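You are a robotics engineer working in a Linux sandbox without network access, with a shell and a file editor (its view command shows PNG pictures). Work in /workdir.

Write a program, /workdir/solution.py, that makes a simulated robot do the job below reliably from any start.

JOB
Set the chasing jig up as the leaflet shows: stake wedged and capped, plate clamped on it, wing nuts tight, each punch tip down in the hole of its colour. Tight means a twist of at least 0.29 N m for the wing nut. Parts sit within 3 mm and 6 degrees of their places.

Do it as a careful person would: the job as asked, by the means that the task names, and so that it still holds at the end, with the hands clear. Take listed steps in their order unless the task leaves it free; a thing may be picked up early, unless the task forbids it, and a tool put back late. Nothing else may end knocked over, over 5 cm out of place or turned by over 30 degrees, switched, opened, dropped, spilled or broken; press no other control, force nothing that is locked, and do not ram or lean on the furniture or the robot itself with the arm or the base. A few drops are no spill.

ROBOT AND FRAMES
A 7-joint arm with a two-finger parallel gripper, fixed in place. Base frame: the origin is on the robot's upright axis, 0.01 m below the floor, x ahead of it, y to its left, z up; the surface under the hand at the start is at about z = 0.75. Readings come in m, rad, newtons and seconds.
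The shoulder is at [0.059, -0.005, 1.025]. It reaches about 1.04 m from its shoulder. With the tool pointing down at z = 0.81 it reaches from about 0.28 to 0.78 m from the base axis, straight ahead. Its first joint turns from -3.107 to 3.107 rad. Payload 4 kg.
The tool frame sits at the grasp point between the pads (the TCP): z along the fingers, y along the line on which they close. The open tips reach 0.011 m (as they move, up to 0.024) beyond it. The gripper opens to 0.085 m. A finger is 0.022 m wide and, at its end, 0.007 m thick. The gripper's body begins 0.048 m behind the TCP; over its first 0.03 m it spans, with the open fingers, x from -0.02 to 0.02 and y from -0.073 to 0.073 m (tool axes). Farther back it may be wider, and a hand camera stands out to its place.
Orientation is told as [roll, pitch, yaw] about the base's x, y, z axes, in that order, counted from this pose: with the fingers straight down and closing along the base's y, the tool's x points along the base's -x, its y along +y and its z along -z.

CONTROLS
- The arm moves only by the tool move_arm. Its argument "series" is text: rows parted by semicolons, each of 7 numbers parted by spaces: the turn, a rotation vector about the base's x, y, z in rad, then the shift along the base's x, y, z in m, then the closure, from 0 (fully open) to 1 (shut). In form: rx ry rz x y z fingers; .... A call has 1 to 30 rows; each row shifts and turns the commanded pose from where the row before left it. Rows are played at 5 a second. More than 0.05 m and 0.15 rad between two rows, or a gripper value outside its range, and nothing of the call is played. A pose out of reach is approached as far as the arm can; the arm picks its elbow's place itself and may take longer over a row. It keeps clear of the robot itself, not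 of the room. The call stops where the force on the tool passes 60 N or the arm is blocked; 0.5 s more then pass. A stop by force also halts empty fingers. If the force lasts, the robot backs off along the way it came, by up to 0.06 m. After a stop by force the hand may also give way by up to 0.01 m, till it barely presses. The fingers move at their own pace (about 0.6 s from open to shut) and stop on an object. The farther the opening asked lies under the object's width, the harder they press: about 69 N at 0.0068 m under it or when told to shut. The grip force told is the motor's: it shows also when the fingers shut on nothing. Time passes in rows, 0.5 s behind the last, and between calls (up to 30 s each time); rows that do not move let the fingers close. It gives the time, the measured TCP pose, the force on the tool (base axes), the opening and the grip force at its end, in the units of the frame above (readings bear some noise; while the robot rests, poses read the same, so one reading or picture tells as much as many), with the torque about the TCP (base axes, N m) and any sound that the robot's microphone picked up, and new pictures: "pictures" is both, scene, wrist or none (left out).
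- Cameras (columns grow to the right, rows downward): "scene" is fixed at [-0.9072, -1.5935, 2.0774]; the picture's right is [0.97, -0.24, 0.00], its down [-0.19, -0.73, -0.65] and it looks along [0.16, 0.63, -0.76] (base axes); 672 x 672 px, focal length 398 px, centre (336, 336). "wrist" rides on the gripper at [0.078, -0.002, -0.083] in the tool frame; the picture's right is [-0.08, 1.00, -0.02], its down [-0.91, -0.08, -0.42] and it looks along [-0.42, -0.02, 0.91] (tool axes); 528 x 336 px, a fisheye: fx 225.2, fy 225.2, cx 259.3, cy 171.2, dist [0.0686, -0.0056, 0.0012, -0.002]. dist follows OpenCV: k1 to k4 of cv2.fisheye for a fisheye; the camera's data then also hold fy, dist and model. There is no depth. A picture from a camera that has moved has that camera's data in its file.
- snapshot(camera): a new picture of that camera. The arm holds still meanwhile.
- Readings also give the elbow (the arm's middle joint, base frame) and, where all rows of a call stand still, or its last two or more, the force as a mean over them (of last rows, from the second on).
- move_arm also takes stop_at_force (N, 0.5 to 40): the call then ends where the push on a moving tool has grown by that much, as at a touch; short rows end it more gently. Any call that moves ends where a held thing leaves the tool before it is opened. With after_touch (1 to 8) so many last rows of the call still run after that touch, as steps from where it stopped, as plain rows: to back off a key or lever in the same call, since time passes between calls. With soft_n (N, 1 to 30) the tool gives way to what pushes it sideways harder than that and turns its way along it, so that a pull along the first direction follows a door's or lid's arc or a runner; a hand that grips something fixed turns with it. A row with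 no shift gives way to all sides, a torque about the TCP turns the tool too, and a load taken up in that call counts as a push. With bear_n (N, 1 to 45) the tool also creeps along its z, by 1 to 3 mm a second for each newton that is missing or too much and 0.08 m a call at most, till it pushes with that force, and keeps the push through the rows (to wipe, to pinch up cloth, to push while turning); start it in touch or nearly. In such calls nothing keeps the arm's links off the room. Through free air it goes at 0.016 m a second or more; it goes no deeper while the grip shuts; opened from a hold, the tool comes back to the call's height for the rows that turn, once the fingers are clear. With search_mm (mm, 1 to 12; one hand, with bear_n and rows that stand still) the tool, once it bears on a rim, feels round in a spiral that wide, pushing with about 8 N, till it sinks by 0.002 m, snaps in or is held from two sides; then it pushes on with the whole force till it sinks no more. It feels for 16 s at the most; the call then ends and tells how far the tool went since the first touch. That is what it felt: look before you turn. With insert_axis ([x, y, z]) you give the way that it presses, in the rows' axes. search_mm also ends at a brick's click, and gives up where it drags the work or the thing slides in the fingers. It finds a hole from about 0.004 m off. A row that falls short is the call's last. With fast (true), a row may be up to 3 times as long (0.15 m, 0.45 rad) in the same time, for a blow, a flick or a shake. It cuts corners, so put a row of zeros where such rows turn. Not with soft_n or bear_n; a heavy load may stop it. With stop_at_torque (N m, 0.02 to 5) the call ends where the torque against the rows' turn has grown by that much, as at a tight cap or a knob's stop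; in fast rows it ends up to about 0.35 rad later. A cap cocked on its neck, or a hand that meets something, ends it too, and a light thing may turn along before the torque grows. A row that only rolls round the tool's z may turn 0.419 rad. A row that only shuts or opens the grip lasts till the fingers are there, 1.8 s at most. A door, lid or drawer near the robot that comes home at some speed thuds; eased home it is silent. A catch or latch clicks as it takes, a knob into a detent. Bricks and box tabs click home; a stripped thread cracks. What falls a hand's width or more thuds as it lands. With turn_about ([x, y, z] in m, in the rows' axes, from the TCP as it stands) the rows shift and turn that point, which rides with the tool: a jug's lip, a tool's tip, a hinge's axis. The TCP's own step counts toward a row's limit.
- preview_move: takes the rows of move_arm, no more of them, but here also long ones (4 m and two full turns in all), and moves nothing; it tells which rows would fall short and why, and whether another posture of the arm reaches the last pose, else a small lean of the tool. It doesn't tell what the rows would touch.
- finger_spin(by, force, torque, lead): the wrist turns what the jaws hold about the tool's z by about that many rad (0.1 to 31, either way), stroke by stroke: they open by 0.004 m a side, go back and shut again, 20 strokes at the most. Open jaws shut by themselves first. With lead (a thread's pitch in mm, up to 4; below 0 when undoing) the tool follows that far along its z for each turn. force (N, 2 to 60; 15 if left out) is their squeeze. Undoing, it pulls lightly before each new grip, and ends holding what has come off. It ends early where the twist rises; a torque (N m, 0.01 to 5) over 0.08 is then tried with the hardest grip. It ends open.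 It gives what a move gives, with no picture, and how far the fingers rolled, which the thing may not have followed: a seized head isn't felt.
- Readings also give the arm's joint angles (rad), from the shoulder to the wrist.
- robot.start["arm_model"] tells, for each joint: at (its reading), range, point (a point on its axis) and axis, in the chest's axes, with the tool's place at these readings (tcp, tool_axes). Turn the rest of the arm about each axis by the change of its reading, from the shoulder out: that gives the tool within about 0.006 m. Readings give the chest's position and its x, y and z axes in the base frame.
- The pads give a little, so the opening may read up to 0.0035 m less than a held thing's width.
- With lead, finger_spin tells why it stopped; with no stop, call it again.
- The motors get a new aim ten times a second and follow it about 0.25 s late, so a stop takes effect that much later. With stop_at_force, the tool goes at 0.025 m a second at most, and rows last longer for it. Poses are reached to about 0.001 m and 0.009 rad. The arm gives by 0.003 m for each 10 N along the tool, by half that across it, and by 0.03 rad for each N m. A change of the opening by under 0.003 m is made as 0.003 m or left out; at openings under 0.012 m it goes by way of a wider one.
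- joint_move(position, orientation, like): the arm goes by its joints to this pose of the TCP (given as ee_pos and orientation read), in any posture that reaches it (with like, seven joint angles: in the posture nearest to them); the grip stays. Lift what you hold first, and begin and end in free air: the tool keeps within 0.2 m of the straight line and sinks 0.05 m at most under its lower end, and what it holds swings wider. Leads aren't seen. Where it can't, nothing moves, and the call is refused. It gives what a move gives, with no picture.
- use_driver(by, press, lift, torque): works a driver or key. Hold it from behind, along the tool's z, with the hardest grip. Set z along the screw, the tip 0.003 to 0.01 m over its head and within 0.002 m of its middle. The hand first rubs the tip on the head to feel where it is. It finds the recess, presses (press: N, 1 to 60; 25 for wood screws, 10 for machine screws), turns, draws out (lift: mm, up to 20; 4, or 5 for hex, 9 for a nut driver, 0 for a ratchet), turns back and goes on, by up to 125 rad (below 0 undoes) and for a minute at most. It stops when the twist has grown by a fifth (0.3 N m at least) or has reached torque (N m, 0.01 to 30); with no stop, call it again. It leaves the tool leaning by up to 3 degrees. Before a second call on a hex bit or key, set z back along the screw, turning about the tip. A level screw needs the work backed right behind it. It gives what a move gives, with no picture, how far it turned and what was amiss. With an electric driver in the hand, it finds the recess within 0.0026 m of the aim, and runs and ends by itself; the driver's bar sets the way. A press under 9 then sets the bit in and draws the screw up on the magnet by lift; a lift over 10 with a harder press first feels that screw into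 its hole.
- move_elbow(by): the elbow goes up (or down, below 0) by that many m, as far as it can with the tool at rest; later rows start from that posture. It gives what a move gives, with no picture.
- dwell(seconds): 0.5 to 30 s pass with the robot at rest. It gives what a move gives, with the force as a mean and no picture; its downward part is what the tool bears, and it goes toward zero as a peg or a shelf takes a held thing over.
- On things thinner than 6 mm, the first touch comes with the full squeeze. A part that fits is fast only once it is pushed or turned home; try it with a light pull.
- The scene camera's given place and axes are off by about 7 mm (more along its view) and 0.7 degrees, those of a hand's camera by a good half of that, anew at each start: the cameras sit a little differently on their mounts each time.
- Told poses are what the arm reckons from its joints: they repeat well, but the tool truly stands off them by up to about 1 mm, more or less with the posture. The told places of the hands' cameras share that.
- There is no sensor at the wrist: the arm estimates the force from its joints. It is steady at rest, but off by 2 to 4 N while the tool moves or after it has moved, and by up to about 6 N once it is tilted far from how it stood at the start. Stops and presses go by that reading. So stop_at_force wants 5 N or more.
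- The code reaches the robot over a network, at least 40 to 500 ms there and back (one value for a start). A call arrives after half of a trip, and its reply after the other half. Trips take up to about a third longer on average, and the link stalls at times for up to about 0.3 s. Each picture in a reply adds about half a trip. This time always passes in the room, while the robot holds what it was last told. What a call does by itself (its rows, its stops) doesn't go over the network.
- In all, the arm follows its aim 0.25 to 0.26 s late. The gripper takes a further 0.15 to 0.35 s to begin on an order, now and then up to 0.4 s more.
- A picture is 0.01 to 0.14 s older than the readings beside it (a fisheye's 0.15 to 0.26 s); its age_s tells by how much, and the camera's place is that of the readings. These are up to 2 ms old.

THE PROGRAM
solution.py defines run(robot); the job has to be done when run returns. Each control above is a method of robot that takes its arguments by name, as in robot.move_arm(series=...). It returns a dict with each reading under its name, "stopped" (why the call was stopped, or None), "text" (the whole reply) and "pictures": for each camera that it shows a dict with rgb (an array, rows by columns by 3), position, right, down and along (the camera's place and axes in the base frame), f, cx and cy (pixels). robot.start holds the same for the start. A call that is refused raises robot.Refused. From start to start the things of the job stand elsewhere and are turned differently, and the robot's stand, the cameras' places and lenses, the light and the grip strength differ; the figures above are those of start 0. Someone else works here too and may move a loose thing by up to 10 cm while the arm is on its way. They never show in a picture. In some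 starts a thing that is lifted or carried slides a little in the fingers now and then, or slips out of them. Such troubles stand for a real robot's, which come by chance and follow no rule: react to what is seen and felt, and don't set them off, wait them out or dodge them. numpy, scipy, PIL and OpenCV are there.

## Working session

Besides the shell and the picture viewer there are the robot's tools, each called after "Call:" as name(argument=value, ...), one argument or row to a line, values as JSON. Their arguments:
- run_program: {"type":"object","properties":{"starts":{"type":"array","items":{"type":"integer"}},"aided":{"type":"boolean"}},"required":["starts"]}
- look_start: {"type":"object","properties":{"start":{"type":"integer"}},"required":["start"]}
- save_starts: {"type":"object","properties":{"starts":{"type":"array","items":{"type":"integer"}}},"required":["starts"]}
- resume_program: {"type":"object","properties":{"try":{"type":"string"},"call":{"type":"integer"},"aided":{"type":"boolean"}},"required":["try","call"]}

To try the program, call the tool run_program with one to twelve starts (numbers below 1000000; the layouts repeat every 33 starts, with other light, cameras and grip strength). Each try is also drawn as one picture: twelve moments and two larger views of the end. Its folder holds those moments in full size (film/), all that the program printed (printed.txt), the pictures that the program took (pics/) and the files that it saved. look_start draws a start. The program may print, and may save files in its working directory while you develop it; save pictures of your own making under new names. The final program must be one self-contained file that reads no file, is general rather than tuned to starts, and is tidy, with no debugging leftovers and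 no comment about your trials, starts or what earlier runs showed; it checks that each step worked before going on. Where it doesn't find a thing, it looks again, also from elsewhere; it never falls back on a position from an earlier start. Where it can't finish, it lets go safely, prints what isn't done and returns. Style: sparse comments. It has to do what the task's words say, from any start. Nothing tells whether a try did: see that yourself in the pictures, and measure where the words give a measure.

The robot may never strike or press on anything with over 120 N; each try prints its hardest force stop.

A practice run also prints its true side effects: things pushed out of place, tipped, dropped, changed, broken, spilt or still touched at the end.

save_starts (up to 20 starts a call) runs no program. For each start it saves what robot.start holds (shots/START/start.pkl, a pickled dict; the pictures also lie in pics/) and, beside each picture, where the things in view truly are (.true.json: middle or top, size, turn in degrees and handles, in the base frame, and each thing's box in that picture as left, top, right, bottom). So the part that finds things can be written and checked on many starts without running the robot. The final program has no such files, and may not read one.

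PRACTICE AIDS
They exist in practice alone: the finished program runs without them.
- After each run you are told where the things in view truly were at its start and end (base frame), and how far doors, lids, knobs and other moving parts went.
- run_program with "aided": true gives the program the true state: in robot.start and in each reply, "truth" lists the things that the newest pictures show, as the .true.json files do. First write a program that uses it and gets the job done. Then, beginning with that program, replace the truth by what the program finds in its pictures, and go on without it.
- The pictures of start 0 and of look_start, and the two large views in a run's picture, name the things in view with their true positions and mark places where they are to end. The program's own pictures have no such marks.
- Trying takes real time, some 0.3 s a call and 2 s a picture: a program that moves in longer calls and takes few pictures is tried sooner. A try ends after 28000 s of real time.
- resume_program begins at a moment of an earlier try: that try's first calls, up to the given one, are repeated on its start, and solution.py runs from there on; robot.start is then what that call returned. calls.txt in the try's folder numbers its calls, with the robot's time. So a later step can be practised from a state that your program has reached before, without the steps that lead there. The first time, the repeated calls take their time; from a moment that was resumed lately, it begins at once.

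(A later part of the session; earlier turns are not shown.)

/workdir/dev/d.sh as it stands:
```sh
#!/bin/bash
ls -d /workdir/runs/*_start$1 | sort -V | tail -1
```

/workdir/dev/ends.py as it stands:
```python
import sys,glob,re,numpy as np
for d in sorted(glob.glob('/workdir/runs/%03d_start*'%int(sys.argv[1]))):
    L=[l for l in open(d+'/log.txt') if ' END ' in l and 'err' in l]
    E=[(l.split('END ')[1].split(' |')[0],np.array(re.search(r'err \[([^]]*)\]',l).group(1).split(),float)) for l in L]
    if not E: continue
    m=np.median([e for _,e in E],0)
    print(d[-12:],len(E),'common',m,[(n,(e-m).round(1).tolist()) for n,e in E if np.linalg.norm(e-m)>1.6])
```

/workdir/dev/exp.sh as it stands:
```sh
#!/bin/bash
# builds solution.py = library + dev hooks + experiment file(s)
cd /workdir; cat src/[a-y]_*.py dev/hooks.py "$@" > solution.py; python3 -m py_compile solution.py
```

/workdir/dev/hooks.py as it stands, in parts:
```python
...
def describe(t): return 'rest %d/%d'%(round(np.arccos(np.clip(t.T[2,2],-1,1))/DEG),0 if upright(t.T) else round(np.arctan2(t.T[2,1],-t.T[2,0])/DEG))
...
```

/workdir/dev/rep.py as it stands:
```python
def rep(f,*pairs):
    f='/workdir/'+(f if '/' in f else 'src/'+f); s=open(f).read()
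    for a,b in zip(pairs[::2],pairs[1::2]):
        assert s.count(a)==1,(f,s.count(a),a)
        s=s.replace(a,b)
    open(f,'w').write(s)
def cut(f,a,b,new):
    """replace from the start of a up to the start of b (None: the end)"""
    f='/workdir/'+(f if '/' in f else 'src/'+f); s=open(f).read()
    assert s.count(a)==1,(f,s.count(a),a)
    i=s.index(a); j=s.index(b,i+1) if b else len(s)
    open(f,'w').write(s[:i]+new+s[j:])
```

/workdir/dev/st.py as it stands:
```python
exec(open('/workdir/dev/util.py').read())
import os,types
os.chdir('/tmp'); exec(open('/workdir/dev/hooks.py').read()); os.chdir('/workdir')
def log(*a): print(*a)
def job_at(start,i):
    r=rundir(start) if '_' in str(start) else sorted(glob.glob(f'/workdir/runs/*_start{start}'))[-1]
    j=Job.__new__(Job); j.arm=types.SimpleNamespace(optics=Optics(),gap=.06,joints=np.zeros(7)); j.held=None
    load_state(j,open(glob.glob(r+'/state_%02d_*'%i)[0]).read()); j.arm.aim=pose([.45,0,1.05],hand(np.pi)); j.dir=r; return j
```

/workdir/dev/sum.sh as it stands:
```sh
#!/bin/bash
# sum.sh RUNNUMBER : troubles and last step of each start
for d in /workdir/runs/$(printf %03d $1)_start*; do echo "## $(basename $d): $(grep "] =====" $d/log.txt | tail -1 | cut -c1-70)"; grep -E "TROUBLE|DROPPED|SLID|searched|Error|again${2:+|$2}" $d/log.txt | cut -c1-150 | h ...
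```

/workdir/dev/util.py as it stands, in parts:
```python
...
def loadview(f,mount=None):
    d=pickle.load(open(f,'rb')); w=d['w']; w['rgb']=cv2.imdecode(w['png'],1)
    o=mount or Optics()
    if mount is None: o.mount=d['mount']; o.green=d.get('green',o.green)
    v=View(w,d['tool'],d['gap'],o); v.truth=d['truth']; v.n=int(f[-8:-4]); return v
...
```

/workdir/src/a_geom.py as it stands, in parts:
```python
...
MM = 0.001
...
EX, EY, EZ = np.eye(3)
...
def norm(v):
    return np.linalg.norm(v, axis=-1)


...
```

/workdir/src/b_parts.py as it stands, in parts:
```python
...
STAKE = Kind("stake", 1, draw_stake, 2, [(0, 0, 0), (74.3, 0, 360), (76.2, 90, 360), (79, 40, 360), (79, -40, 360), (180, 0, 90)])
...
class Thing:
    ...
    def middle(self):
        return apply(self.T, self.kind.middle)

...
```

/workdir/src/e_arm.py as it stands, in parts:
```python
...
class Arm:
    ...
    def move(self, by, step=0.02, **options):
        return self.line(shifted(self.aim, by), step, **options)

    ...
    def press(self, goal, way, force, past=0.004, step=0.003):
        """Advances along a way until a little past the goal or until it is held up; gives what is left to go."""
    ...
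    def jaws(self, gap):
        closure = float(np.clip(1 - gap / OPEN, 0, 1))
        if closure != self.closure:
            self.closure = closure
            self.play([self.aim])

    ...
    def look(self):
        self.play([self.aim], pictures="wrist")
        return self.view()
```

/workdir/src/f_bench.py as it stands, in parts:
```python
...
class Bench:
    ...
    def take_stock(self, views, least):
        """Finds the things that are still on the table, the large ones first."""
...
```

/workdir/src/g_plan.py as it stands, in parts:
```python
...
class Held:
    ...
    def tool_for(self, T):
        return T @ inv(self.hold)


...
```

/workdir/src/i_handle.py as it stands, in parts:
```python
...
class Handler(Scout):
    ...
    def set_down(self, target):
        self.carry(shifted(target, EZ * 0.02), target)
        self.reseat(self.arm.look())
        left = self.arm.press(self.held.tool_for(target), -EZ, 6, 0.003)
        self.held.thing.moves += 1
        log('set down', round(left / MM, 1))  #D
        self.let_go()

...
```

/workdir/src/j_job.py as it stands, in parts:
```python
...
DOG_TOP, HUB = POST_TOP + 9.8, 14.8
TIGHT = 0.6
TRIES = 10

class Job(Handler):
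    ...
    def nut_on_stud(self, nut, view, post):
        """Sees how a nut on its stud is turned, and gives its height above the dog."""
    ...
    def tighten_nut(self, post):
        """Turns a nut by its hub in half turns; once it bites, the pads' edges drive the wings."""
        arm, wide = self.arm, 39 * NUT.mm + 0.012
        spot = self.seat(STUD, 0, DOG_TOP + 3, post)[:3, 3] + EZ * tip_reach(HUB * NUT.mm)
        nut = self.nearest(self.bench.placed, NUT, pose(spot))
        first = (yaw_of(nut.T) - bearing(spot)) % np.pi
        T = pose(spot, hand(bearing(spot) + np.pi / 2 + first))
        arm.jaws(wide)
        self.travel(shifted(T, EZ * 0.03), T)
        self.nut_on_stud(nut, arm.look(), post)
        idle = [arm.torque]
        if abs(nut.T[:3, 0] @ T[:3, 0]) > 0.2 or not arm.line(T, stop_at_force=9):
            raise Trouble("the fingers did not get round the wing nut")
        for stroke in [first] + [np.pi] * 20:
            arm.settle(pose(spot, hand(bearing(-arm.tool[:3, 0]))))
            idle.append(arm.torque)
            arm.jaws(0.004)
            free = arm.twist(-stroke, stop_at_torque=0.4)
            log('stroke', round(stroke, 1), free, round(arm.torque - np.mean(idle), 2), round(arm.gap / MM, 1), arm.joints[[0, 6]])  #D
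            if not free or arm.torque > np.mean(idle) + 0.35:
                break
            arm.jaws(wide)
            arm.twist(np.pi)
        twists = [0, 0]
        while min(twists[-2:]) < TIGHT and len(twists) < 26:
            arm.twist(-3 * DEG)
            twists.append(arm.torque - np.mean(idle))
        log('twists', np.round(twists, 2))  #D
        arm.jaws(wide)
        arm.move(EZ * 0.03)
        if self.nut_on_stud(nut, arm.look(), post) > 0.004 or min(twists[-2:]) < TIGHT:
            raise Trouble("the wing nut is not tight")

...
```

```bash
cd /workdir; grep -h "move_arm REFUSED" runs/0[2-4]*/trace.txt | cut -c1-200 | head -3; grep -hE "^[A-Za-z.]*Error" runs/0[2-4]*/log.txt | sort | uniq -c; cat > /tmp/e.py <<'E'
exec(open('/workdir/dev/rep.py').read())
rep('i_handle.py','''        left = self.arm.press(self.held.tool_for(target), -EZ, 6, 0.003)
''','''        self.arm.press(self.held.tool_for(target), -EZ, 6, 0.003)
''',"log('set down', round(left / MM, 1))","log('set down', round((self.arm.tool - self.held.tool_for(target))[2, 3] / MM, 1))")
rep('j_job.py','''        arm.jaws(wide)
        arm.move(EZ * 0.03)
        if self.nut_on_stud(nut, arm.look(), post) > 0.004 or min(twists[-2:]) < TIGHT:
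''','''        borne = arm.torque
        arm.jaws(wide)
        borne -= arm.torque
        log('borne', round(borne, 2))  #D
        arm.move(EZ * 0.03)
        if self.nut_on_stud(nut, arm.look(), post) > 0.004 or borne < TIGHT:
''','min(twists[-2:]) < TIGHT and len','min(twists[-2:]) < TWIST and len','TIGHT = 0.6\n','''# The twist to aim at and the least to accept, in N m; both allow for the error of the torque reading.
TWIST, TIGHT = 0.6, 0.48
''')
E
python3 /tmp/e.py; cat > dev/stock.py <<'E'
exec(open('/workdir/dev/st.py').read())
cv2.setNumThreads(1)
for r in sys.argv[1:]:
    j=job_at(r,2); b=j.bench; old=b.loose; t0=time.process_time()
    V=[loadview(f'{j.dir}/v{v.n:04d}.pkl') for v in j.views]
    b.take_stock(V,.6)
    bad=[(t.kind.name,describe(t),t.middle.round(2)) for t in b.loose if not any(o.kind is t.kind and norm(o.middle-t.middle)<.004 for o in old)]
    print(r,len(old),len(b.loose),[(describe(t),round(float(t.score),2)) for t in b.loose if t.kind is STAKE],bad,round(time.process_time()-t0),flush=True)
E
export OMP_NUM_THREADS=1; (timeout 570 python3 dev/stock.py 45_101 45_109 45_112 45_113 45_114 45_116 45_117 45_119 > /tmp/s1.txt 2>&1 &) ; timeout 570 python3 dev/stock.py 39_100 39_102 39_103 39_104 39_108 39_111 36_39 36_40 > /tmp/s2.txt 2>&1; sleep 5; cat /tmp/s1.txt /tmp/s2.txt
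```

```text
      1 TypeError: 'NoneType' object is not subscriptable
45_101 16 16 [('rest 0/0', 1.17)] [] 39
45_109 16 16 [('rest 0/0', 0.97)] [] 42
45_112 16 16 [('rest 0/0', 0.76)] [] 46
45_113 16 16 [('rest 0/0', 1.14)] [] 45
45_114 16 16 [('rest 0/0', 0.9)] [] 45
45_116 16 16 [('rest 0/0', 1.05)] [] 47
45_117 16 16 [('rest 0/0', 0.76)] [] 48
45_119 16 16 [('rest 0/0', 1.11)] [] 47
39_100 16 16 [('rest 0/0', 0.88)] [] 40
39_102 16 16 [('rest 0/0', 1.23)] [] 43
39_103 16 16 [('rest 0/0', 0.95)] [] 44
39_104 16 16 [('rest 0/0', 1.01)] [] 46
39_108 16 16 [('rest 0/0', 0.99)] [] 48
39_111 16 16 [('rest 0/0', 0.76)] [] 47
36_39 16 16 [('rest 0/0', 1.15)] [] 48
36_40 16 16 [('rest 0/0', 1.09)] [] 46
```

```bash
cd /workdir; sed -i 's/^TWIST, TIGHT = 0.6, 0.48/TWIST, TIGHT = 0.6, 0.45/' src/j_job.py; dev/exp.sh; python3 -c "import ast;ast.parse(open('solution.py').read())"; tail -3 solution.py; df -h /workdir | tail -1
```

```text
        with contextlib.suppress(Trouble):
            job.arm.jaws(OPEN); job.look_down(apply(job.bench.jig,[0,-.03,.1]),(.3,))
        for t in job.bench.placed[1:]: log('END',t.kind.name,terr(t))
/dev/vda        252G  4.6G   77G   6% /
```

Call:
run_program(
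  starts=[121,122,123,124,125,126,127,128,129,130,131],
  aided=true,
)

```text
start 121: the program ran to its end; ended at 1631 s after 759 calls; force stops 0; side effects: none; picture: runs/048_start121/film.png
truly, at the start (base frame, m): round steel stake middle [0.358, 0.829, 0.766], turned -144.0 degrees; pale wedge middle [0.278, 0.738, 0.74], turned 102.0 degrees; leather cap middle [0.491, 0.593, 0.738], turned 95.0 degrees; fish scale plate middle [0.143, 0.596, 0.739], turned -19.0 degrees; clamp dog middle [0.303, 0.285, 0.735], turned 166.0 degrees; clamp dog middle [0.679, 0.359, 0.735], turned -31.0 degrees; clamp dog middle [0.46, 0.13, 0.735], turned -81.0 degrees; red banded punch middle [0.746, 0.2, 0.782], turned -72.0 degrees; yellow banded punch middle [0.679, 0.249, 0.782], turned 91.0 degrees; green banded punch middle [0.712, 0.224, 0.782], turned -1.0 degrees; blue banded punch middle [0.646, 0.274, 0.782], turned 45.0 degrees; wing nut middle [0.59, 0.158, 0.737], turned 127.0 degrees; wing nut middle [0.728, 0.088, 0.737], turned -118.0 degrees; stake keeper middle [0.336, 0.613, 0.749], turned -36.0 degrees
truly, at the end (base frame, m): fish scale plate middle [0.407, 0.419, 0.847], turned -54.0 degrees; clamp dog middle [0.321, 0.447, 0.861], turned 163.0 degrees; clamp dog middle [0.475, 0.481, 0.861], turned 42.0 degrees; clamp dog middle [0.428, 0.331, 0.861], turned -78.0 degrees; red banded punch middle [0.475, 0.274, 0.798], turned -84.0 degrees; yellow banded punch middle [0.508, 0.302, 0.798], turned 165.0 degrees; green banded punch middle [0.539, 0.331, 0.798], turned 153.0 degrees; blue banded punch middle [0.571, 0.361, 0.798], turned -174.0 degrees; wing nut middle [0.321, 0.447, 0.876], turned -103.0 degrees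; wing nut middle [0.428, 0.329, 0.876], turned -107.0 degrees; wing nut middle [0.476, 0.481, 0.876], turned -110.0 degrees; stake keeper middle [0.336, 0.613, 0.749], turned -36.0 degrees; punch stand middle [0.696, 0.237, 0.754], turned -37.0 degrees
The chasing jig is set up.

start 122: the program ran to its end; ended at 491 s after 199 calls; force stops 0; side effects: cb wedge on the floor; picture: runs/048_start122/film.png
truly, at the start (base frame, m): round steel stake middle [0.221, 0.676, 0.788], turned 78.0 degrees; pale wedge middle [0.118, 0.653, 0.759], turned 49.0 degrees; leather cap middle [0.038, 0.604, 0.757], turned -17.0 degrees; fish scale plate middle [0.15, 0.47, 0.758], turned 110.0 degrees; clamp dog middle [0.667, 0.234, 0.753], turned -115.0 degrees; clamp dog middle [0.334, 0.126, 0.753], turned 9.0 degrees; clamp dog middle [0.594, 0.341, 0.753], turned 102.0 degrees; red banded punch middle [0.652, -0.005, 0.806], turned -51.0 degrees; yellow banded punch middle [0.579, 0.051, 0.806], turned 64.0 degrees; green banded punch middle [0.542, 0.08, 0.806], turned -105.0 degrees; blue banded punch middle [0.615, 0.023, 0.806], turned 137.0 degrees; wing nut middle [0.313, 0.195, 0.756], turned -14.0 degrees; wing nut middle [0.525, -0.025, 0.756], turned 169.0 degrees; wing nut middle [0.387, 0.062, 0.756], turned -172.0 degrees
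truly, at the end (base frame, m): round steel stake middle [0.391, 0.311, 0.823], turned 123.0 degrees; pale wedge middle [0.174, 0.394, 0.019], turned 56.0 degrees; leather cap middle [0.038, 0.604, 0.757], turned -17.0 degrees; fish scale plate middle [0.15, 0.47, 0.758], turned 110.0 degrees; clamp dog middle [0.667, 0.234, 0.753], turned -115.0 degrees; clamp dog middle [0.334, 0.126, 0.753], turned 9.0 degrees; clamp dog middle [0.594, 0.341, 0.753], turned 102.0 degrees; red banded punch middle [0.652, -0.005, 0.806], turned -51.0 degrees; yellow banded punch middle [0.579, 0.051, 0.806], turned 64.0 degrees; green banded punch middle [0.542, 0.08, 0.806], turned -105.0 degrees; blue banded punch middle [0.615, 0.023, 0.806], turned 137.0 degrees; wing nut middle [0.313, 0.195, 0.756], turned -14.0 degrees; wing nut middle [0.525, -0.025, 0.756], turned 169.0 degrees; wing nut middle [0.387, 0.062, 0.756], turned -172.0 degrees; stake keeper middle [0.387, 0.583, 0.79], turned -71.0 degrees; punch stand middle [0.597, 0.037, 0.775], turned -38.0 degrees
Stopped because the wedge is not where it was. Not done: feed the wedge, drive the wedge, cap the stake, lay the plate, centre the plate, set dog 1, set dog 2, set dog 3, start wing nut 1, tighten wing nut 1, start wing nut 2, tighten wing nut 2, start wing nut 3, tighten wing nut 3, rack punch 1, rack punch 2, rack punch 3, rack punch 4.

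start 123: the program ran to its end; ended at 2410 s after 1017 calls; force stops 0; side effects: none; picture: runs/048_start123/film.png
truly, at the start (base frame, m): round steel stake middle [0.171, 0.775, 0.773], turned -56.0 degrees; pale wedge middle [0.429, 0.675, 0.743], turned -152.0 degrees; leather cap middle [0.251, 0.663, 0.741], turned -166.0 degrees; fish scale plate middle [0.149, 0.552, 0.742], turned 165.0 degrees; clamp dog middle [0.511, 0.185, 0.737], turned -169.0 degrees; clamp dog middle [0.562, 0.144, 0.737], turned 50.0 degrees; clamp dog middle [0.481, 0.024, 0.737], turned 151.0 degrees; red banded punch middle [0.653, 0.286, 0.79], turned -87.0 degrees; yellow banded punch middle [0.714, 0.16, 0.79], turned 132.0 degrees; green banded punch middle [0.673, 0.244, 0.79], turned -148.0 degrees; blue banded punch middle [0.693, 0.202, 0.79], turned -138.0 degrees; wing nut middle [0.323, 0.197, 0.74], turned 65.0 degrees; wing nut middle [0.565, -0.125, 0.74], turned -11.0 degrees
truly, at the end (base frame, m): pale wedge middle [0.364, 0.37, 0.791], turned -58.0 degrees; fish scale plate middle [0.382, 0.38, 0.865], turned -96.0 degrees; clamp dog middle [0.468, 0.434, 0.881], turned 33.0 degrees; clamp dog middle [0.291, 0.429, 0.881], turned 152.0 degrees; clamp dog middle [0.386, 0.278, 0.881], turned -88.0 degrees; red banded punch middle [0.634, 0.365, 0.738], turned -15.0 degrees; yellow banded punch middle [0.714, 0.159, 0.79], turned 131.0 degrees; green banded punch middle [0.675, 0.245, 0.79], turned -149.0 degrees; blue banded punch middle [0.694, 0.202, 0.79], turned -139.0 degrees; wing nut middle [0.47, 0.436, 0.898], turned 76.0 degrees; wing nut middle [0.289, 0.429, 0.898], turned -93.0 degrees; wing nut middle [0.385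, 0.276, 0.898], turned -116.0 degrees; stake keeper middle [0.35, 0.593, 0.753], turned -66.0 degrees; leaflet middle [0.643, 0.656, 0.858], turned -65.0 degrees
Stopped because the punch is not where it was. Not done: rack punch 1, rack punch 2, rack punch 3, rack punch 4.

start 124: the program ran to its end; ended at 268 s after 100 calls; force stops 0; side effects: none; picture: runs/048_start124/film.png
truly, at the start (base frame, m): round steel stake middle [0.504, 0.389, 0.788], turned -90.0 degrees; pale wedge middle [0.377, 0.586, 0.758], turned 46.0 degrees; leather cap middle [0.264, 0.595, 0.757], turned -23.0 degrees; fish scale plate middle [0.079, 0.463, 0.757], turned 120.0 degrees; clamp dog middle [0.533, -0.051, 0.753], turned -161.0 degrees; clamp dog middle [0.595, -0.101, 0.753], turned -59.0 degrees; clamp dog middle [0.233, 0.238, 0.753], turned 91.0 degrees; red banded punch middle [0.748, 0.113, 0.805], turned 84.0 degrees; yellow banded punch middle [0.687, 0.182, 0.805], turned 53.0 degrees; green banded punch middle [0.657, 0.216, 0.805], turned 95.0 degrees; blue banded punch middle [0.718, 0.147, 0.805], turned -37.0 degrees; wing nut middle [0.562, 0.112, 0.756], turned 96.0 degrees; wing nut middle [0.305, 0.106, 0.756], turned -31.0 degrees; punch stand middle [0.703, 0.165, 0.775], turned -49.0 degrees
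truly, at the end (base frame, m): round steel stake middle [0.63, 0.376, 0.768], turned 40.0 degrees; pale wedge middle [0.377, 0.586, 0.758], turned 46.0 degrees; leather cap middle [0.264, 0.595, 0.757], turned -23.0 degrees; fish scale plate middle [0.079, 0.463, 0.757], turned 120.0 degrees; clamp dog middle [0.533, -0.051, 0.753], turned -161.0 degrees; clamp dog middle [0.595, -0.101, 0.753], turned -59.0 degrees; clamp dog middle [0.233, 0.238, 0.753], turned 91.0 degrees; red banded punch middle [0.748, 0.113, 0.805], turned 84.0 degrees; yellow banded punch middle [0.687, 0.182, 0.805], turned 53.0 degrees; green banded punch middle [0.657, 0.216, 0.805], turned 95.0 degrees; blue banded punch middle [0.718, 0.147, 0.805], turned -37.0 degrees; wing nut middle [0.562, 0.112, 0.756], turned 96.0 degrees; wing nut middle [0.305, 0.106, 0.756], turned -31.0 degrees; wing nut middle [0.479, 0.09, 0.756], turned 35.0 degrees; stake keeper middle [0.334, 0.504, 0.768], turned -43.0 degrees; leaflet middle [0.661, 0.524, 0.884], turned -47.0 degrees
Stopped because the stake can't be taken where it lies. Not done: set the stake, feed the wedge, drive the wedge, cap the stake, lay the plate, centre the plate, set dog 1, set dog 2, set dog 3, start wing nut 1, tighten wing nut 1, start wing nut 2, tighten wing nut 2, start wing nut 3, tighten wing nut 3, rack punch 1, rack punch 2, rack punch 3, rack punch 4.

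start 125: the program ran to its end; ended at 1394 s after 646 calls; force stops 0; side effects: none; picture: runs/048_start125/film.png
truly, at the start (base frame, m): round steel stake middle [0.759, 0.313, 0.779], turned 81.0 degrees; pale wedge middle [0.688, 0.408, 0.752], turned -93.0 degrees; leather cap middle [0.576, 0.49, 0.751], turned 172.0 degrees; fish scale plate middle [0.528, 0.269, 0.751], turned 18.0 degrees; clamp dog middle [0.364, 0.017, 0.747], turned 10.0 degrees; clamp dog middle [0.721, -0.171, 0.747], turned -151.0 degrees; clamp dog middle [0.333, -0.182, 0.747], turned 115.0 degrees; red banded punch middle [0.514, -0.374, 0.795], turned 51.0 degrees; yellow banded punch middle [0.52, -0.333, 0.795], turned 8.0 degrees; green banded punch middle [0.527, -0.291, 0.795], turned 153.0 degrees; blue banded punch middle [0.534, -0.25, 0.795], turned -5.0 degrees; wing nut middle [0.3, -0.371, 0.75], turned -105.0 degrees; wing nut middle [0.643, -0.478, 0.75], turned 68.0 degrees; stake keeper middle [0.736, 0.185, 0.761], turned -55.0 degrees
truly, at the end (base frame, m): fish scale plate middle [0.527, 0.036, 0.862], turned 169.0 degrees; clamp dog middle [0.502, 0.124, 0.876], turned 106.0 degrees; clamp dog middle [0.617, 0.013, 0.876], turned -14.0 degrees; clamp dog middle [0.463, -0.031, 0.876], turned -133.0 degrees; red banded punch middle [0.441, -0.104, 0.812], turned 46.0 degrees; yellow banded punch middle [0.484, -0.114, 0.812], turned 79.0 degrees; green banded punch middle [0.526, -0.124, 0.812], turned -120.0 degrees; blue banded punch middle [0.569, -0.136, 0.812], turned 125.0 degrees; wing nut middle [0.501, 0.126, 0.891], turned 178.0 degrees; wing nut middle [0.618, 0.013, 0.891], turned -24.0 degrees; wing nut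 middle [0.462, -0.032, 0.891], turned -23.0 degrees; stake keeper middle [0.736, 0.185, 0.761], turned -55.0 degrees; punch stand middle [0.524, -0.312, 0.767], turned -99.0 degrees
The chasing jig is set up.

start 126: the program ran to its end; ended at 1401 s after 687 calls; force stops 0; side effects: none; picture: runs/048_start126/film.png
truly, at the start (base frame, m): round steel stake middle [0.451, 0.66, 0.78], turned 10.0 degrees; pale wedge middle [0.196, 0.697, 0.753], turned 15.0 degrees; leather cap middle [0.332, 0.758, 0.752], turned -62.0 degrees; fish scale plate middle [0.266, 0.489, 0.752], turned -150.0 degrees; clamp dog middle [0.424, 0.133, 0.748], turned 7.0 degrees; clamp dog middle [0.64, -0.028, 0.748], turned -105.0 degrees; clamp dog middle [0.654, 0.357, 0.748], turned -172.0 degrees; red banded punch middle [0.693, 0.079, 0.795], turned -4.0 degrees; yellow banded punch middle [0.654, 0.153, 0.795], turned -14.0 degrees; green banded punch middle [0.713, 0.043, 0.795], turned 161.0 degrees; blue banded punch middle [0.674, 0.116, 0.795], turned -53.0 degrees; wing nut middle [0.301, 0.313, 0.751], turned -97.0 degrees
truly, at the end (base frame, m): fish scale plate middle [0.436, 0.348, 0.862], turned -110.0 degrees; clamp dog middle [0.351, 0.384, 0.876], turned 156.0 degrees; clamp dog middle [0.447, 0.255, 0.876], turned -83.0 degrees; clamp dog middle [0.509, 0.402, 0.876], turned 37.0 degrees; red banded punch middle [0.49, 0.193, 0.813], turned 2.0 degrees; yellow banded punch middle [0.524, 0.22, 0.813], turned 89.0 degrees; green banded punch middle [0.559, 0.246, 0.813], turned -40.0 degrees; blue banded punch middle [0.594, 0.272, 0.813], turned 100.0 degrees; wing nut middle [0.35, 0.384, 0.891], turned 17.0 degrees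; wing nut middle [0.51, 0.403, 0.891], turned 177.0 degrees; wing nut middle [0.447, 0.255, 0.891], turned -16.0 degrees; stake keeper middle [0.374, 0.624, 0.762], turned 8.0 degrees; punch stand middle [0.683, 0.098, 0.768], turned -62.0 degrees
The chasing jig is set up.

start 127: the program ran to its end; ended at 1719 s after 682 calls; force stops 0; side effects: cb nut1 on the floor; picture: runs/048_start127/film.png
truly, at the start (base frame, m): round steel stake middle [0.171, 0.666, 0.77], turned 22.0 degrees; pale wedge middle [-0.128, 0.728, 0.744], turned -177.0 degrees; leather cap middle [0.299, 0.699, 0.742], turned 95.0 degrees; fish scale plate middle [0.006, 0.821, 0.743], turned 103.0 degrees; clamp dog middle [0.451, 0.405, 0.739], turned 180.0 degrees; clamp dog middle [0.439, 0.179, 0.739], turned -20.0 degrees; clamp dog middle [0.502, 0.54, 0.739], turned -114.0 degrees; red banded punch middle [0.589, 0.321, 0.786], turned -149.0 degrees; yellow banded punch middle [0.622, 0.295, 0.786], turned -59.0 degrees; green banded punch middle [0.654, 0.269, 0.786], turned -96.0 degrees; blue banded punch middle [0.556, 0.347, 0.786], turned 163.0 degrees; wing nut middle [0.563, 0.436, 0.741], turned -43.0 degrees; wing nut middle [0.263, 0.285, 0.741], turned -167.0 degrees; wing nut middle [0.428, 0.29, 0.741], turned -78.0 degrees
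truly, at the end (base frame, m): fish scale plate middle [0.243, 0.506, 0.853], turned -167.0 degrees; clamp dog middle [0.153, 0.529, 0.867], turned 166.0 degrees; clamp dog middle [0.269, 0.419, 0.867], turned -73.0 degrees; clamp dog middle [0.306, 0.574, 0.867], turned 47.0 degrees; red banded punch middle [0.589, 0.321, 0.786], turned -149.0 degrees; yellow banded punch middle [0.622, 0.295, 0.786], turned -59.0 degrees; green banded punch middle [0.654, 0.269, 0.786], turned -96.0 degrees; blue banded punch middle [0.556, 0.347, 0.786], turned 163.0 degrees; wing nut middle [0.306, 0.575, 0.882], turned 179.0 degrees; wing nut middle [0.152, 0.529, 0.882], turned 15.0 degrees; leaflet middle [0.519, 0.763, 0.874], turned -44.0 degrees; punch stand middle [0.605, 0.308, 0.759], turned -38.0 degrees; stake keeper middle [0.121, 0.724, 0.753], turned -24.0 degrees
Stopped because the wing nut is not where it was. Not done: start wing nut 3, tighten wing nut 3, rack punch 1, rack punch 2, rack punch 3, rack punch 4.

start 128: the program ran to its end; ended at 1499 s after 737 calls; force stops 0; side effects: none; picture: runs/048_start128/film.png
truly, at the start (base frame, m): round steel stake middle [0.808, -0.227, 0.778], turned 117.0 degrees; pale wedge middle [0.83, -0.002, 0.749], turned 116.0 degrees; leather cap middle [0.851, -0.119, 0.748], turned -147.0 degrees; fish scale plate middle [0.605, -0.005, 0.748], turned -51.0 degrees; clamp dog middle [0.345, -0.179, 0.744], turned -38.0 degrees; clamp dog middle [0.259, -0.5, 0.744], turned 135.0 degrees; clamp dog middle [0.289, -0.402, 0.744], turned 155.0 degrees; red banded punch middle [0.311, -0.595, 0.794], turned 150.0 degrees; yellow banded punch middle [0.438, -0.552, 0.794], turned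 -64.0 degrees; green banded punch middle [0.396, -0.567, 0.794], turned -137.0 degrees; wing nut middle [0.172, -0.409, 0.747], turned -180.0 degrees; stake keeper middle [0.73, -0.156, 0.759], turned -135.0 degrees
truly, at the end (base frame, m): pale wedge middle [0.451, -0.247, 0.795], turned -138.0 degrees; fish scale plate middle [0.464, -0.26, 0.866], turned 96.0 degrees; clamp dog middle [0.529, -0.334, 0.881], turned -49.0 degrees; clamp dog middle [0.366, -0.281, 0.881], turned -169.0 degrees; clamp dog middle [0.495, -0.168, 0.881], turned 72.0 degrees; red banded punch middle [0.304, -0.331, 0.813], turned 144.0 degrees; yellow banded punch middle [0.336, -0.367, 0.813], turned 48.0 degrees; green banded punch middle [0.367, -0.402, 0.813], turned -36.0 degrees; blue banded punch middle [0.397, -0.436, 0.813], turned 150.0 degrees; wing nut middle [0.365, -0.281, 0.897], turned 85.0 degrees; wing nut middle [0.494, -0.167, 0.897], turned 114.0 degrees; wing nut middle [0.529, -0.336, 0.897], turned 96.0 degrees; punch stand middle [0.374, -0.574, 0.765], turned -161.0 degrees; stake keeper middle [0.73, -0.156, 0.759], turned -135.0 degrees
The chasing jig is set up.

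start 129: the program ran to its end; ended at 1316 s after 644 calls; force stops 0; side effects: none; picture: runs/048_start129/film.png
truly, at the start (base frame, m): round steel stake middle [0.305, 0.654, 0.775], turned 67.0 degrees; pale wedge middle [-0.096, 0.755, 0.749], turned -19.0 degrees; leather cap middle [0.057, 0.773, 0.748], turned -29.0 degrees; fish scale plate middle [0.04, 0.593, 0.748], turned 51.0 degrees; clamp dog middle [0.532, 0.219, 0.744], turned -99.0 degrees; clamp dog middle [0.295, 0.204, 0.744], turned 46.0 degrees; clamp dog middle [0.4, 0.306, 0.744], turned 151.0 degrees; red banded punch middle [0.578, 0.344, 0.791], turned 32.0 degrees; yellow banded punch middle [0.646, 0.297, 0.791], turned 105.0 degrees; green banded punch middle [0.612, 0.32, 0.791], turned 103.0 degrees; blue banded punch middle [0.545, 0.367, 0.791], turned 43.0 degrees; wing nut middle [0.694, 0.183, 0.747], turned 58.0 degrees; wing nut middle [0.533, 0.125, 0.747], turned 108.0 degrees; wing nut middle [0.463, 0.129, 0.747], turned -13.0 degrees
truly, at the end (base frame, m): fish scale plate middle [0.245, 0.449, 0.856], turned 20.0 degrees; clamp dog middle [0.269, 0.361, 0.87], turned -75.0 degrees; clamp dog middle [0.159, 0.472, 0.87], turned 166.0 degrees; clamp dog middle [0.31, 0.511, 0.87], turned 45.0 degrees; red banded punch middle [0.319, 0.306, 0.808], turned 16.0 degrees; yellow banded punch middle [0.349, 0.335, 0.808], turned 47.0 degrees; green banded punch middle [0.38, 0.367, 0.808], turned -122.0 degrees; blue banded punch middle [0.41, 0.397, 0.808], turned 179.0 degrees; wing nut middle [0.27, 0.36, 0.884], turned -149.0 degrees; wing nut middle [0.158, 0.472, 0.884], turned -128.0 degrees; wing nut middle [0.311, 0.512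, 0.884], turned 32.0 degrees; stake keeper middle [0.171, 0.733, 0.758], turned 7.0 degrees
The chasing jig is set up.

start 130: the program ran to its end; ended at 1633 s after 661 calls; force stops 0; side effects: none; picture: runs/048_start130/film.png
truly, at the start (base frame, m): round steel stake middle [0.551, 0.371, 0.779], turned -121.0 degrees; pale wedge middle [0.035, 0.694, 0.749], turned 139.0 degrees; leather cap middle [0.342, 0.809, 0.747], turned 156.0 degrees; fish scale plate middle [0.127, 0.534, 0.747], turned -29.0 degrees; clamp dog middle [0.401, 0.121, 0.743], turned -140.0 degrees; clamp dog middle [0.671, 0.304, 0.743], turned -56.0 degrees; clamp dog middle [0.63, -0.039, 0.743], turned -74.0 degrees; red banded punch middle [0.566, 0.2, 0.796], turned 18.0 degrees; yellow banded punch middle [0.584, 0.157, 0.796], turned -123.0 degrees; green banded punch middle [0.603, 0.113, 0.796], turned 116.0 degrees; blue banded punch middle [0.621, 0.07, 0.796], turned -149.0 degrees; wing nut middle [0.219, 0.289, 0.746], turned -142.0 degrees; stake keeper middle [0.284, 0.591, 0.759], turned -63.0 degrees
truly, at the end (base frame, m): pale wedge middle [0.328, 0.354, 0.797], turned -54.0 degrees; fish scale plate middle [0.343, 0.365, 0.872], turned 66.0 degrees; clamp dog middle [0.248, 0.408, 0.888], turned 157.0 degrees; clamp dog middle [0.426, 0.427, 0.888], turned 36.0 degrees; clamp dog middle [0.354, 0.263, 0.888], turned -84.0 degrees; red banded punch middle [0.402, 0.191, 0.816], turned 32.0 degrees; yellow banded punch middle [0.441, 0.221, 0.816], turned -31.0 degrees; green banded punch middle [0.481, 0.25, 0.816], turned 99.0 degrees; blue banded punch middle [0.521, 0.278, 0.816], turned -139.0 degrees; wing nut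 middle [0.354, 0.262, 0.904], turned -22.0 degrees; wing nut middle [0.247, 0.409, 0.904], turned -166.0 degrees; wing nut middle [0.428, 0.428, 0.904], turned 1.0 degrees; stake keeper middle [0.284, 0.591, 0.759], turned -63.0 degrees; leaflet middle [0.615, 0.611, 0.864], turned -47.0 degrees; punch stand middle [0.593, 0.135, 0.765], turned -67.0 degrees
The chasing jig is set up.

start 131: the program ran to its end; ended at 1375 s after 711 calls; force stops 0; side effects: none; picture: runs/048_start131/film.png
truly, at the start (base frame, m): round steel stake middle [0.681, 0.113, 0.772], turned -110.0 degrees; pale wedge middle [0.667, 0.259, 0.744], turned 53.0 degrees; leather cap middle [0.513, 0.39, 0.742], turned 118.0 degrees; fish scale plate middle [0.438, 0.237, 0.743], turned -34.0 degrees; clamp dog middle [0.321, -0.524, 0.738], turned -102.0 degrees; clamp dog middle [0.461, -0.534, 0.738], turned -169.0 degrees; clamp dog middle [0.529, -0.258, 0.738], turned 52.0 degrees; red banded punch middle [0.375, -0.444, 0.789], turned 0.0 degrees; yellow banded punch middle [0.396, -0.405, 0.789], turned -28.0 degrees; green banded punch middle [0.417, -0.366, 0.789], turned 23.0 degrees; blue banded punch middle [0.437, -0.327, 0.789], turned -39.0 degrees; wing nut middle [0.201, -0.381, 0.741], turned -99.0 degrees; wing nut middle [0.315, 0.023, 0.741], turned 12.0 degrees; wing nut middle [0.4, -0.233, 0.741], turned -9.0 degrees; stake keeper middle [0.594, 0.158, 0.753], turned -144.0 degrees
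truly, at the end (base frame, m): fish scale plate middle [0.455, -0.014, 0.859], turned 134.0 degrees; clamp dog middle [0.424, 0.077, 0.874], turned 109.0 degrees; clamp dog middle [0.39, -0.088, 0.874], turned -132.0 degrees; clamp dog middle [0.549, -0.034, 0.874], turned -12.0 degrees; red banded punch middle [0.371, -0.165, 0.807], turned 1.0 degrees; yellow banded punch middle [0.415, -0.174, 0.807], turned 58.0 degrees; green banded punch middle [0.461, -0.184, 0.807], turned -6.0 degrees; blue banded punch middle [0.506, -0.193, 0.807], turned -22.0 degrees; wing nut middle [0.389, -0.088, 0.889], turned -101.0 degrees; wing nut middle [0.551, -0.035, 0.889], turned 78.0 degrees; wing nut middle [0.424, 0.078, 0.889], turned 99.0 degrees; stake keeper middle [0.594, 0.158, 0.753], turned -144.0 degrees; leaflet middle [0.849, -0.011, 0.871], turned -101.0 degrees
The chasing jig is set up.
```

```bash
cd /workdir; cat > dev/lg.sh <<'E'
#!/bin/bash
# lg.sh RUNDIR from to [width]
awk -F'[][]' -v a=$2 -v b=$3 '$2>=a && $2<=b' /workdir/runs/$1/log.txt | grep -v "stroke" | sed 's/np.float64//g;s/np.int64//g' | cut -c1-${4:-150}
E
chmod +x dev/lg.sh; dev/sum.sh 48 "no way|dragged" 5; python3 dev/ends.py 48; cat dev/tr.sh
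```

```text
## 048_start121: [755] ===== end t 1623.6
[218] TROUBLE the dog is not where it was
[243] searched 0.0 [ 0.7 -0.1  0. ] [-0.1  0.1  2.9]
[311] searched 0.6 [ 0.2 -0.9  0.6] [-1.9  0.   2.2]
[426] searched -1.9 [ 1.2 -1.4 -1.9] [-1.6  2.1  0. ]
[551] searched -0.6 [ 0.9 -1.  -0.6] [-0.1  0.8  2.7]
## 048_start122: [196] ===== end t 486.0
[78] no way True the held thing left the tool; the commanded pose is now the measured one
[78] TROUBLE the way was not free
[79] DROPPED wedge at [0.2962 0.3051 0.1953] from [0.118  0.6532]
[79] TROUBLE the wedge is not where it was
[109] TROUBLE the wedge was not gripped
## 048_start123: [1015] ===== end t 2407.2
[696] searched 14.3 [-0.1  1.9 14.3] [-1.7 -3.6 -1.5]
[698]    SLID | err [-1.  -0.6  4.5] yaw 15.4 tilt 2 red
[704] searched 5.2 [-2.3  1.4  5.2] [-1.  -1.4 -1. ]
[712] searched 14.2 [-0.3  0.6 14.2] [-1.4 -1.1 -1.4]
[713] TROUBLE the punch did not go in
## 048_start124: [98] ===== end t 263.2
[35] TROUBLE the stake is not where it was
[49] TROUBLE the stake can't be taken where it lies
[55] TROUBLE the stake can't be taken where it lies
[61] TROUBLE the stake can't be taken where it lies
[67] TROUBLE the stake can't be taken where it lies
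## 048_start125: [643] ===== end t 1388.4
[475] no way True the held thing left the tool; the commanded pose is now the measured one
[475] TROUBLE the way was not free
[476] DROPPED wing nut at [ 0.3462 -0.3909  0.0877] from [ 0.3391 -0.4234]
[476] TROUBLE the wing nut is not where it was
## 048_start126: [684] ===== end t 1395.7
[128] no way True None
[128] TROUBLE the way was not free
[148] no way True None
[148] TROUBLE the way was not free
## 048_start127: [679] ===== end t 1711.2
[373] no way True the held thing left the tool; the commanded pose is now the measured one
[373] TROUBLE the way was not free
[374] DROPPED wing nut at [0.4645 0.1335 0.0649] from [0.5183 0.1485]
[374] TROUBLE the wing nut is not where it was
[529] TROUBLE no wing nut was found
## 048_start128: [734] ===== end t 1492.6
[305] TROUBLE the wing nut is not where it was
## 048_start129: [641] ===== end t 1310.1
[68] TROUBLE the wedge is not where it was
## 048_start130: [658] ===== end t 1626.4
## 048_start131: [708] ===== end t 1370.2
[113]    SLID | err [ 0.3 -0.8 -0.7] yaw -31.0 tilt 1 
[173] searched 2.3 [-1.7  0.5  2.3] [-1.6 -0.7  5.9]
[194]    SLID | err [ 0.4 -0.1 -0.6] yaw -0.6 tilt 3 
048_start121 13 common [-0.5  0.5  1.1] []
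048_start122 1 common [ 0.7  0.5 -0.9] []
048_start123 10 common [-0.7 -0.4 -0.2] []
048_start125 14 common [-0.15 -1.15  0.1 ] [('wedge', [-1.2, 0.3, -1.1])]
048_start126 14 common [0.4  0.25 0.45] []
048_start127 6 common [-0.2  -0.15 -0.1 ] []
048_start128 14 common [-0.4   0.   -0.75] []
048_start129 13 common [-0.3 -0.1 -0.1] []
048_start130 14 common [-0.5 -1.  -0.8] [('wedge', [-1.9, -0.2, 0.2]), ('wing nut', [0.2, 0.0, 1.8]), ('punch', [-1.5, 1.1, -0.5])]
048_start131 14 common [ 0.   -0.25 -0.25] []
#!/bin/bash
# tr.sh START sed-range
sed -n "$2" $(/workdir/dev/d.sh $1)/trace.txt | sed -E 's/orientation=[^]]*\] //; s/mean force=[^]]*\] //; s/the force on the tool changed.*got//; s/([0-9]\.[0-9]{4})[0-9]+/\1/g; s/finger_gap/gap/; s/ft_force/F/; s/joint angles/q/; s/grip_force/g/' | cut -c1-${3:-300}
```

```bash
cd /workdir; dev/lg.sh 048_start122 60 112; dev/tr.sh 122 '73,79p' 420; echo; dev/lg.sh 048_start127 355 380; dev/tr.sh 127 '369,374p' 420; echo; dev/lg.sh 048_start125 462 480;  dev/tr.sh 125 '472,476p' 420
```

```text
[60] confirm stake 0.74 [-0.3 -0.2 -0. ] | err [ 0.7  0.5 -0.9] yaw 0.4 tilt 0 
[60] ===== 3 feed the wedge t 170.3 cpu 57
[65] sighted wedge 0.04 1.23 rest 0/0 0 | err [ 0.1 -0.  -0.7] yaw 0.2 tilt 0 
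[68]   slant rest 0/0 | err [-0.6  0.7 -0.6] yaw 0.2 tilt 0 
[68] plan wedge 0.36
[71] hover wedge 1.22 [ 0.9 -0.8  0. ] | err [ 0.3 -0.1 -0.6] yaw 0.2 tilt 0 
[73] gripped wedge 0.2 61.1 lean 0
[74] ref [-0.2 -0.   0. ] | err [ 0.1  0.1 -0.7] yaw -0.6 tilt 0 
[78] no way True the held thing left the tool; the commanded pose is now the measured one
[78] TROUBLE the way was not free
[79] DROPPED wedge at [0.2962 0.3051 0.1953] from [0.118  0.6532]
[79] TROUBLE the wedge is not where it was
[92] sighted wedge 0.16 0.82 rest 0/0 25 | err [120.5   9.5 764.3] yaw -24.1 tilt 0 
[96] sighted wedge 0.04 0.89 rest 0/0 25 | err [ 98.6 -81.3 764.3] yaw -22.6 tilt 0 
[98] sighted wedge 0.04 0.88 rest 0/0 25 | err [ 99.4 -81.6 764.3] yaw -22.8 tilt 0 
[100]   slant rest 0/0 | err [ 99.  -81.9 764.3] yaw -22.4 tilt 0 
[100] plan wedge inf
[100]   detour righted 4.04
[105] hover wedge 0.56 [ 1.7 -2.4 -0. ] | err [100.7 -84.3 764.3] yaw -22.7 tilt 0 
[107] gripped wedge -12.5 47.9 lean 0
[109] TROUBLE the wedge was not gripped
73 move_arm {'n': 1, 'd': [0.0, 0.0, 0.0], 'g': 0.5} -> ee_pos=[0.1589, 0.618, 0.7752] F=[0.7, -0.8, 0.6] torque=[0.2, 0.0, -0.21] gap=0.0127 g=61.1 q=[1.398, 1.012, -0.023, 1.105, 0.019, 1.021, 1.011] joints allow=[4.538, -2.443]
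74 move_arm {'pictures': 'wrist', 'n': 1, 'd': [0.0, 0.0, 0.0], 'g': 0.5} -> ee_pos=[0.1589, 0.618, 0.7752] F=[0.6, -0.8, 0.6] torque=[0.19, 0.0, -0.19] gap=0.0127 g=60.2 q=[1.398, 1.012, -0.023, 1.105, 0.019, 1.021, 1.011] joints allow=[4.538, -2.443]
75 move_arm {'n': 2, 'd': [0.0, 0.0, 15.0], 'g': 0.5} -> ee_pos=[0.1591, 0.6176, 0.7908] F=[0.8, -1.1, -0.7] torque=[0.11, 0.14, -0.22] gap=0.0127 g=60.8 q=[1.396, 0.99, -0.026, 1.1, 0.021, 1.051, 1.011] joints allow=[4.538, -2.443]
76 move_arm {'n': 4, 'd': [0.0, 0.0, 160.0], 'g': 0.5} -> ee_pos=[0.1587, 0.6174, 0.9507] F=[1.6, -0.8, 1.3] torque=[0.18, 0.12, -0.19] gap=0.0125 g=60.6 q=[1.389, 0.843, -0.051, 0.873, 0.035, 1.426, 1.004] joints allow=[4.363, -2.269]
77 joint_move {'position': [0.2592, 0.4322, 0.9750], 'orientation': [0.0059, -0.0002, -1.6248], 'like': [1.1256, 0.4537, -0.0255, 1.5046, 0.0182, 1.1815, 0.3612]} -> ee_pos=[0.2596, 0.4321, 0.975] F=[1.8, 0.3, 0.5] torque=[-0.1, 0.15, -0.14] gap=0.0125 g=60.4 q=[1.1, 0.457, -0.059, 1.499, 0.035, 1.189, 0.351]
78 joint_move {'position': [0.2439, 0.2141, 0.9503], 'orientation': [3.8514e-05, 0.0040, -2.5598], 'like': [0.8623, 0.0644, -5.5925e-17, 2.1362, 0.0014, 0.9370, -0.2814]} -> stopped=the held thing left the tool; the commanded pose is now the measured one ee_pos=[0.2595, 0.2652, 0.96] F=[1.5, -1.0, 0.1] torque=[0.3, 0.23, -0.24] gap=0.0 g=48.7 q=[0.901, 0.157, -0.019, 1.988, -0.003, 0.99, -0.099]
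79 move_arm {'n': 3, 'd': [0.0, 0.0, 0.0], 'g': 0.5} -> ee_pos=[0.2595, 0.2657, 0.96] F=[1.5, -0.9, 0.1] torque=[0.31, 0.2, -0.22] gap=0.0 g=49.2 q=[0.902, 0.159, -0.019, 1.986, -0.002, 0.99, -0.098] joints allow=[2.967, -3.316] heard=thud, thud

[357] sighted wing nut 0.04 0.83 rest 90/0 0 | err [ 0.3 -0.7  0.1] yaw 0.9 tilt 90 
[359]   slant rest 90/-17 | err [ 0.3 -0.8  0.1] yaw 0.8 tilt 90 
[359] plan wing nut inf
[359]   detour righted 3.33
[364] hover wing nut 0.78 [-0.2 -0.5 -0. ] | err [ 0.1 -1.3  0.1] yaw 1.1 tilt 90 
[368] touch -1.3 [0.7 0.2 3.9]
[369] gripped wing nut 0.9 52.1 lean 50
[370] ref [0.1 0.1 0.1] | err [-0.1 -1.1  1. ] yaw 1.4 tilt 90 
[373] no way True the held thing left the tool; the commanded pose is now the measured one
[373] TROUBLE the way was not free
[374] DROPPED wing nut at [0.4645 0.1335 0.0649] from [0.5183 0.1485]
[374] TROUBLE the wing nut is not where it was
369 move_arm {'n': 1, 'd': [0.0, 0.0, 0.0], 'g': 24.3} -> ee_pos=[0.5127, 0.1748, 0.7572] F=[0.1, -0.4, 5.1] torque=[0.37, 0.0, -0.27] gap=0.0372 g=52.1 q=[0.819, 1.124, 0.051, 1.368, 0.695, 1.283, -2.557] joints allow=[1.745, -5.934]
370 move_arm {'pictures': 'wrist', 'n': 1, 'd': [0.0, 0.0, 0.0], 'g': 24.3} -> ee_pos=[0.5127, 0.1748, 0.7572] F=[0.2, 0.0, 5.5] torque=[0.34, -0.01, -0.28] gap=0.0372 g=51.4 q=[0.819, 1.124, 0.051, 1.368, 0.695, 1.283, -2.557] joints allow=[1.745, -5.934]
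371 move_arm {'n': 2, 'd': [0.0, 0.0, 15.0], 'g': 24.3} -> ee_pos=[0.512, 0.1747, 0.7715] F=[-0.1, -0.9, 1.0] torque=[0.28, -0.12, -0.24] gap=0.0372 g=51.5 q=[0.819, 1.094, 0.052, 1.377, 0.691, 1.297, -2.543] joints allow=[1.745, -5.934]
372 move_arm {'n': 2, 'd': [0.0, 0.0, 80.0], 'g': 24.3} -> ee_pos=[0.5124, 0.1742, 0.8515] F=[-0.3, 0.6, 0.5] torque=[0.05, -0.16, -0.22] gap=0.0372 g=51.8 q=[0.824, 0.951, 0.061, 1.386, 0.674, 1.396, -2.449] joints allow=[1.92, -5.76]
373 joint_move {'position': [0.3951, 0.1702, 0.7924], 'orientation': [0.4430, -0.0866, 1.6923], 'like': [0.3518, 0.8016, 0.0305, 1.6719, -0.2093, 1.0998, -1.6195]} -> stopped=the held thing left the tool; the commanded pose is now the measured one ee_pos=[0.4653, 0.1465, 0.8174] F=[-1.1, 0.4, 3.8] torque=[0.3, -0.23, -0.16] gap=0.0244 g=0.1 q=[0.731, 0.866, 0.075, 1.553, 0.471, 1.213, -2.327]
374 move_arm {'n': 3, 'd': [0.0, 0.0, 0.0], 'g': 24.3} -> ee_pos=[0.4654, 0.1472, 0.8171] F=[-0.4, 0.0, 4.0] torque=[0.38, -0.17, -0.19] gap=0.0244 g=0.0 q=[0.733, 0.867, 0.075, 1.553, 0.473, 1.213, -2.328] joints allow=[2.094, -5.934] heard=thud, thud, thud, thud

[463]   slant rest 90/-17 | err [-0.8 -0.6 -0.6] yaw 2.4 tilt 90 
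[463] plan wing nut inf
[463]   detour righted 3.69
[466] hover wing nut 0.81 [ 0.6  0.8 -0. ] | err [-0.3  0.3 -0.6] yaw 1.0 tilt 90 
[469] touch -1.3 [-1.5 -0.5  0.3]
[470] gripped wing nut 1.0 42.2 lean 50
[471] ref [0.1 0.3 0.1] | err [-0.5 -0.8  0.4] yaw 1.5 tilt 90 
[475] no way True the held thing left the tool; the commanded pose is now the measured one
[475] TROUBLE the way was not free
[476] DROPPED wing nut at [ 0.3462 -0.3909  0.0877] from [ 0.3391 -0.4234]
[476] TROUBLE the wing nut is not where it was
[480] sighted wing nut 0.16 1.03 rest 0/0 0 | err [-0.6 -0.4 -0.2] yaw -0.4 tilt 0 
472 move_arm {'n': 2, 'd': [0.0, 0.0, 15.0], 'g': 24.7} -> ee_pos=[0.3591, -0.4063, 0.779] F=[-0.8, -0.4, 0.5] torque=[0.26, -0.46, -0.06] gap=0.0377 g=41.8 q=[-0.449, 1.038, 0.068, 1.499, 0.82, 1.154, -2.501] joints allow=[1.92, -5.76]
473 move_arm {'n': 2, 'd': [0.0, 0.0, 80.0], 'g': 24.7} -> ee_pos=[0.3589, -0.4064, 0.8592] F=[-1.4, 0.2, -1.2] torque=[0.14, -0.23, 0.15] gap=0.0377 g=41.8 q=[-0.456, 0.89, 0.054, 1.503, 0.799, 1.262, -2.396] joints allow=[2.094, -5.76]
474 joint_move {'position': [0.2910, -0.3147, 0.7945], 'orientation': [0.4070, 0.0136, 0.5536], 'like': [-0.9324, 0.8118, 0.0270, 1.6079, -0.0349, 1.1294, -1.6141]} -> ee_pos=[0.2911, -0.315, 0.7945] F=[2.0, -0.7, -1.7] torque=[0.27, 0.32, 0.03] gap=0.0372 g=41.5 q=[-0.937, 0.812, 0.019, 1.606, -0.026, 1.133, -1.62]
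475 joint_move {'position': [0.3303, -0.4237, 0.8596], 'orientation': [-0.0238, -0.7006, 0.3055], 'like': [-1.4089, 0.7337, 2.0613e-17, 1.7128, -0.8689, 0.9969, -0.8323]} -> stopped=the held thing left the tool; the commanded pose is now the measured one ee_pos=[0.3328, -0.3977, 0.8476] F=[0.5, -1.2, -2.4] torque=[0.31, -0.09, -0.1] gap=0.0216 g=0.1 q=[-1.335, 0.723, 0.019, 1.721, -0.77, 0.988, -0.913]
476 move_arm {'n': 3, 'd': [0.0, 0.0, 0.0], 'g': 24.7} -> ee_pos=[0.3336, -0.3967, 0.8472] F=[0.9, -0.4, -1.8] torque=[0.28, 0.05, 0.06] gap=0.0247 g=0.1 q=[-1.332, 0.724, 0.019, 1.719, -0.77, 0.991, -0.92] joints allow=[2.443, -5.585]
```

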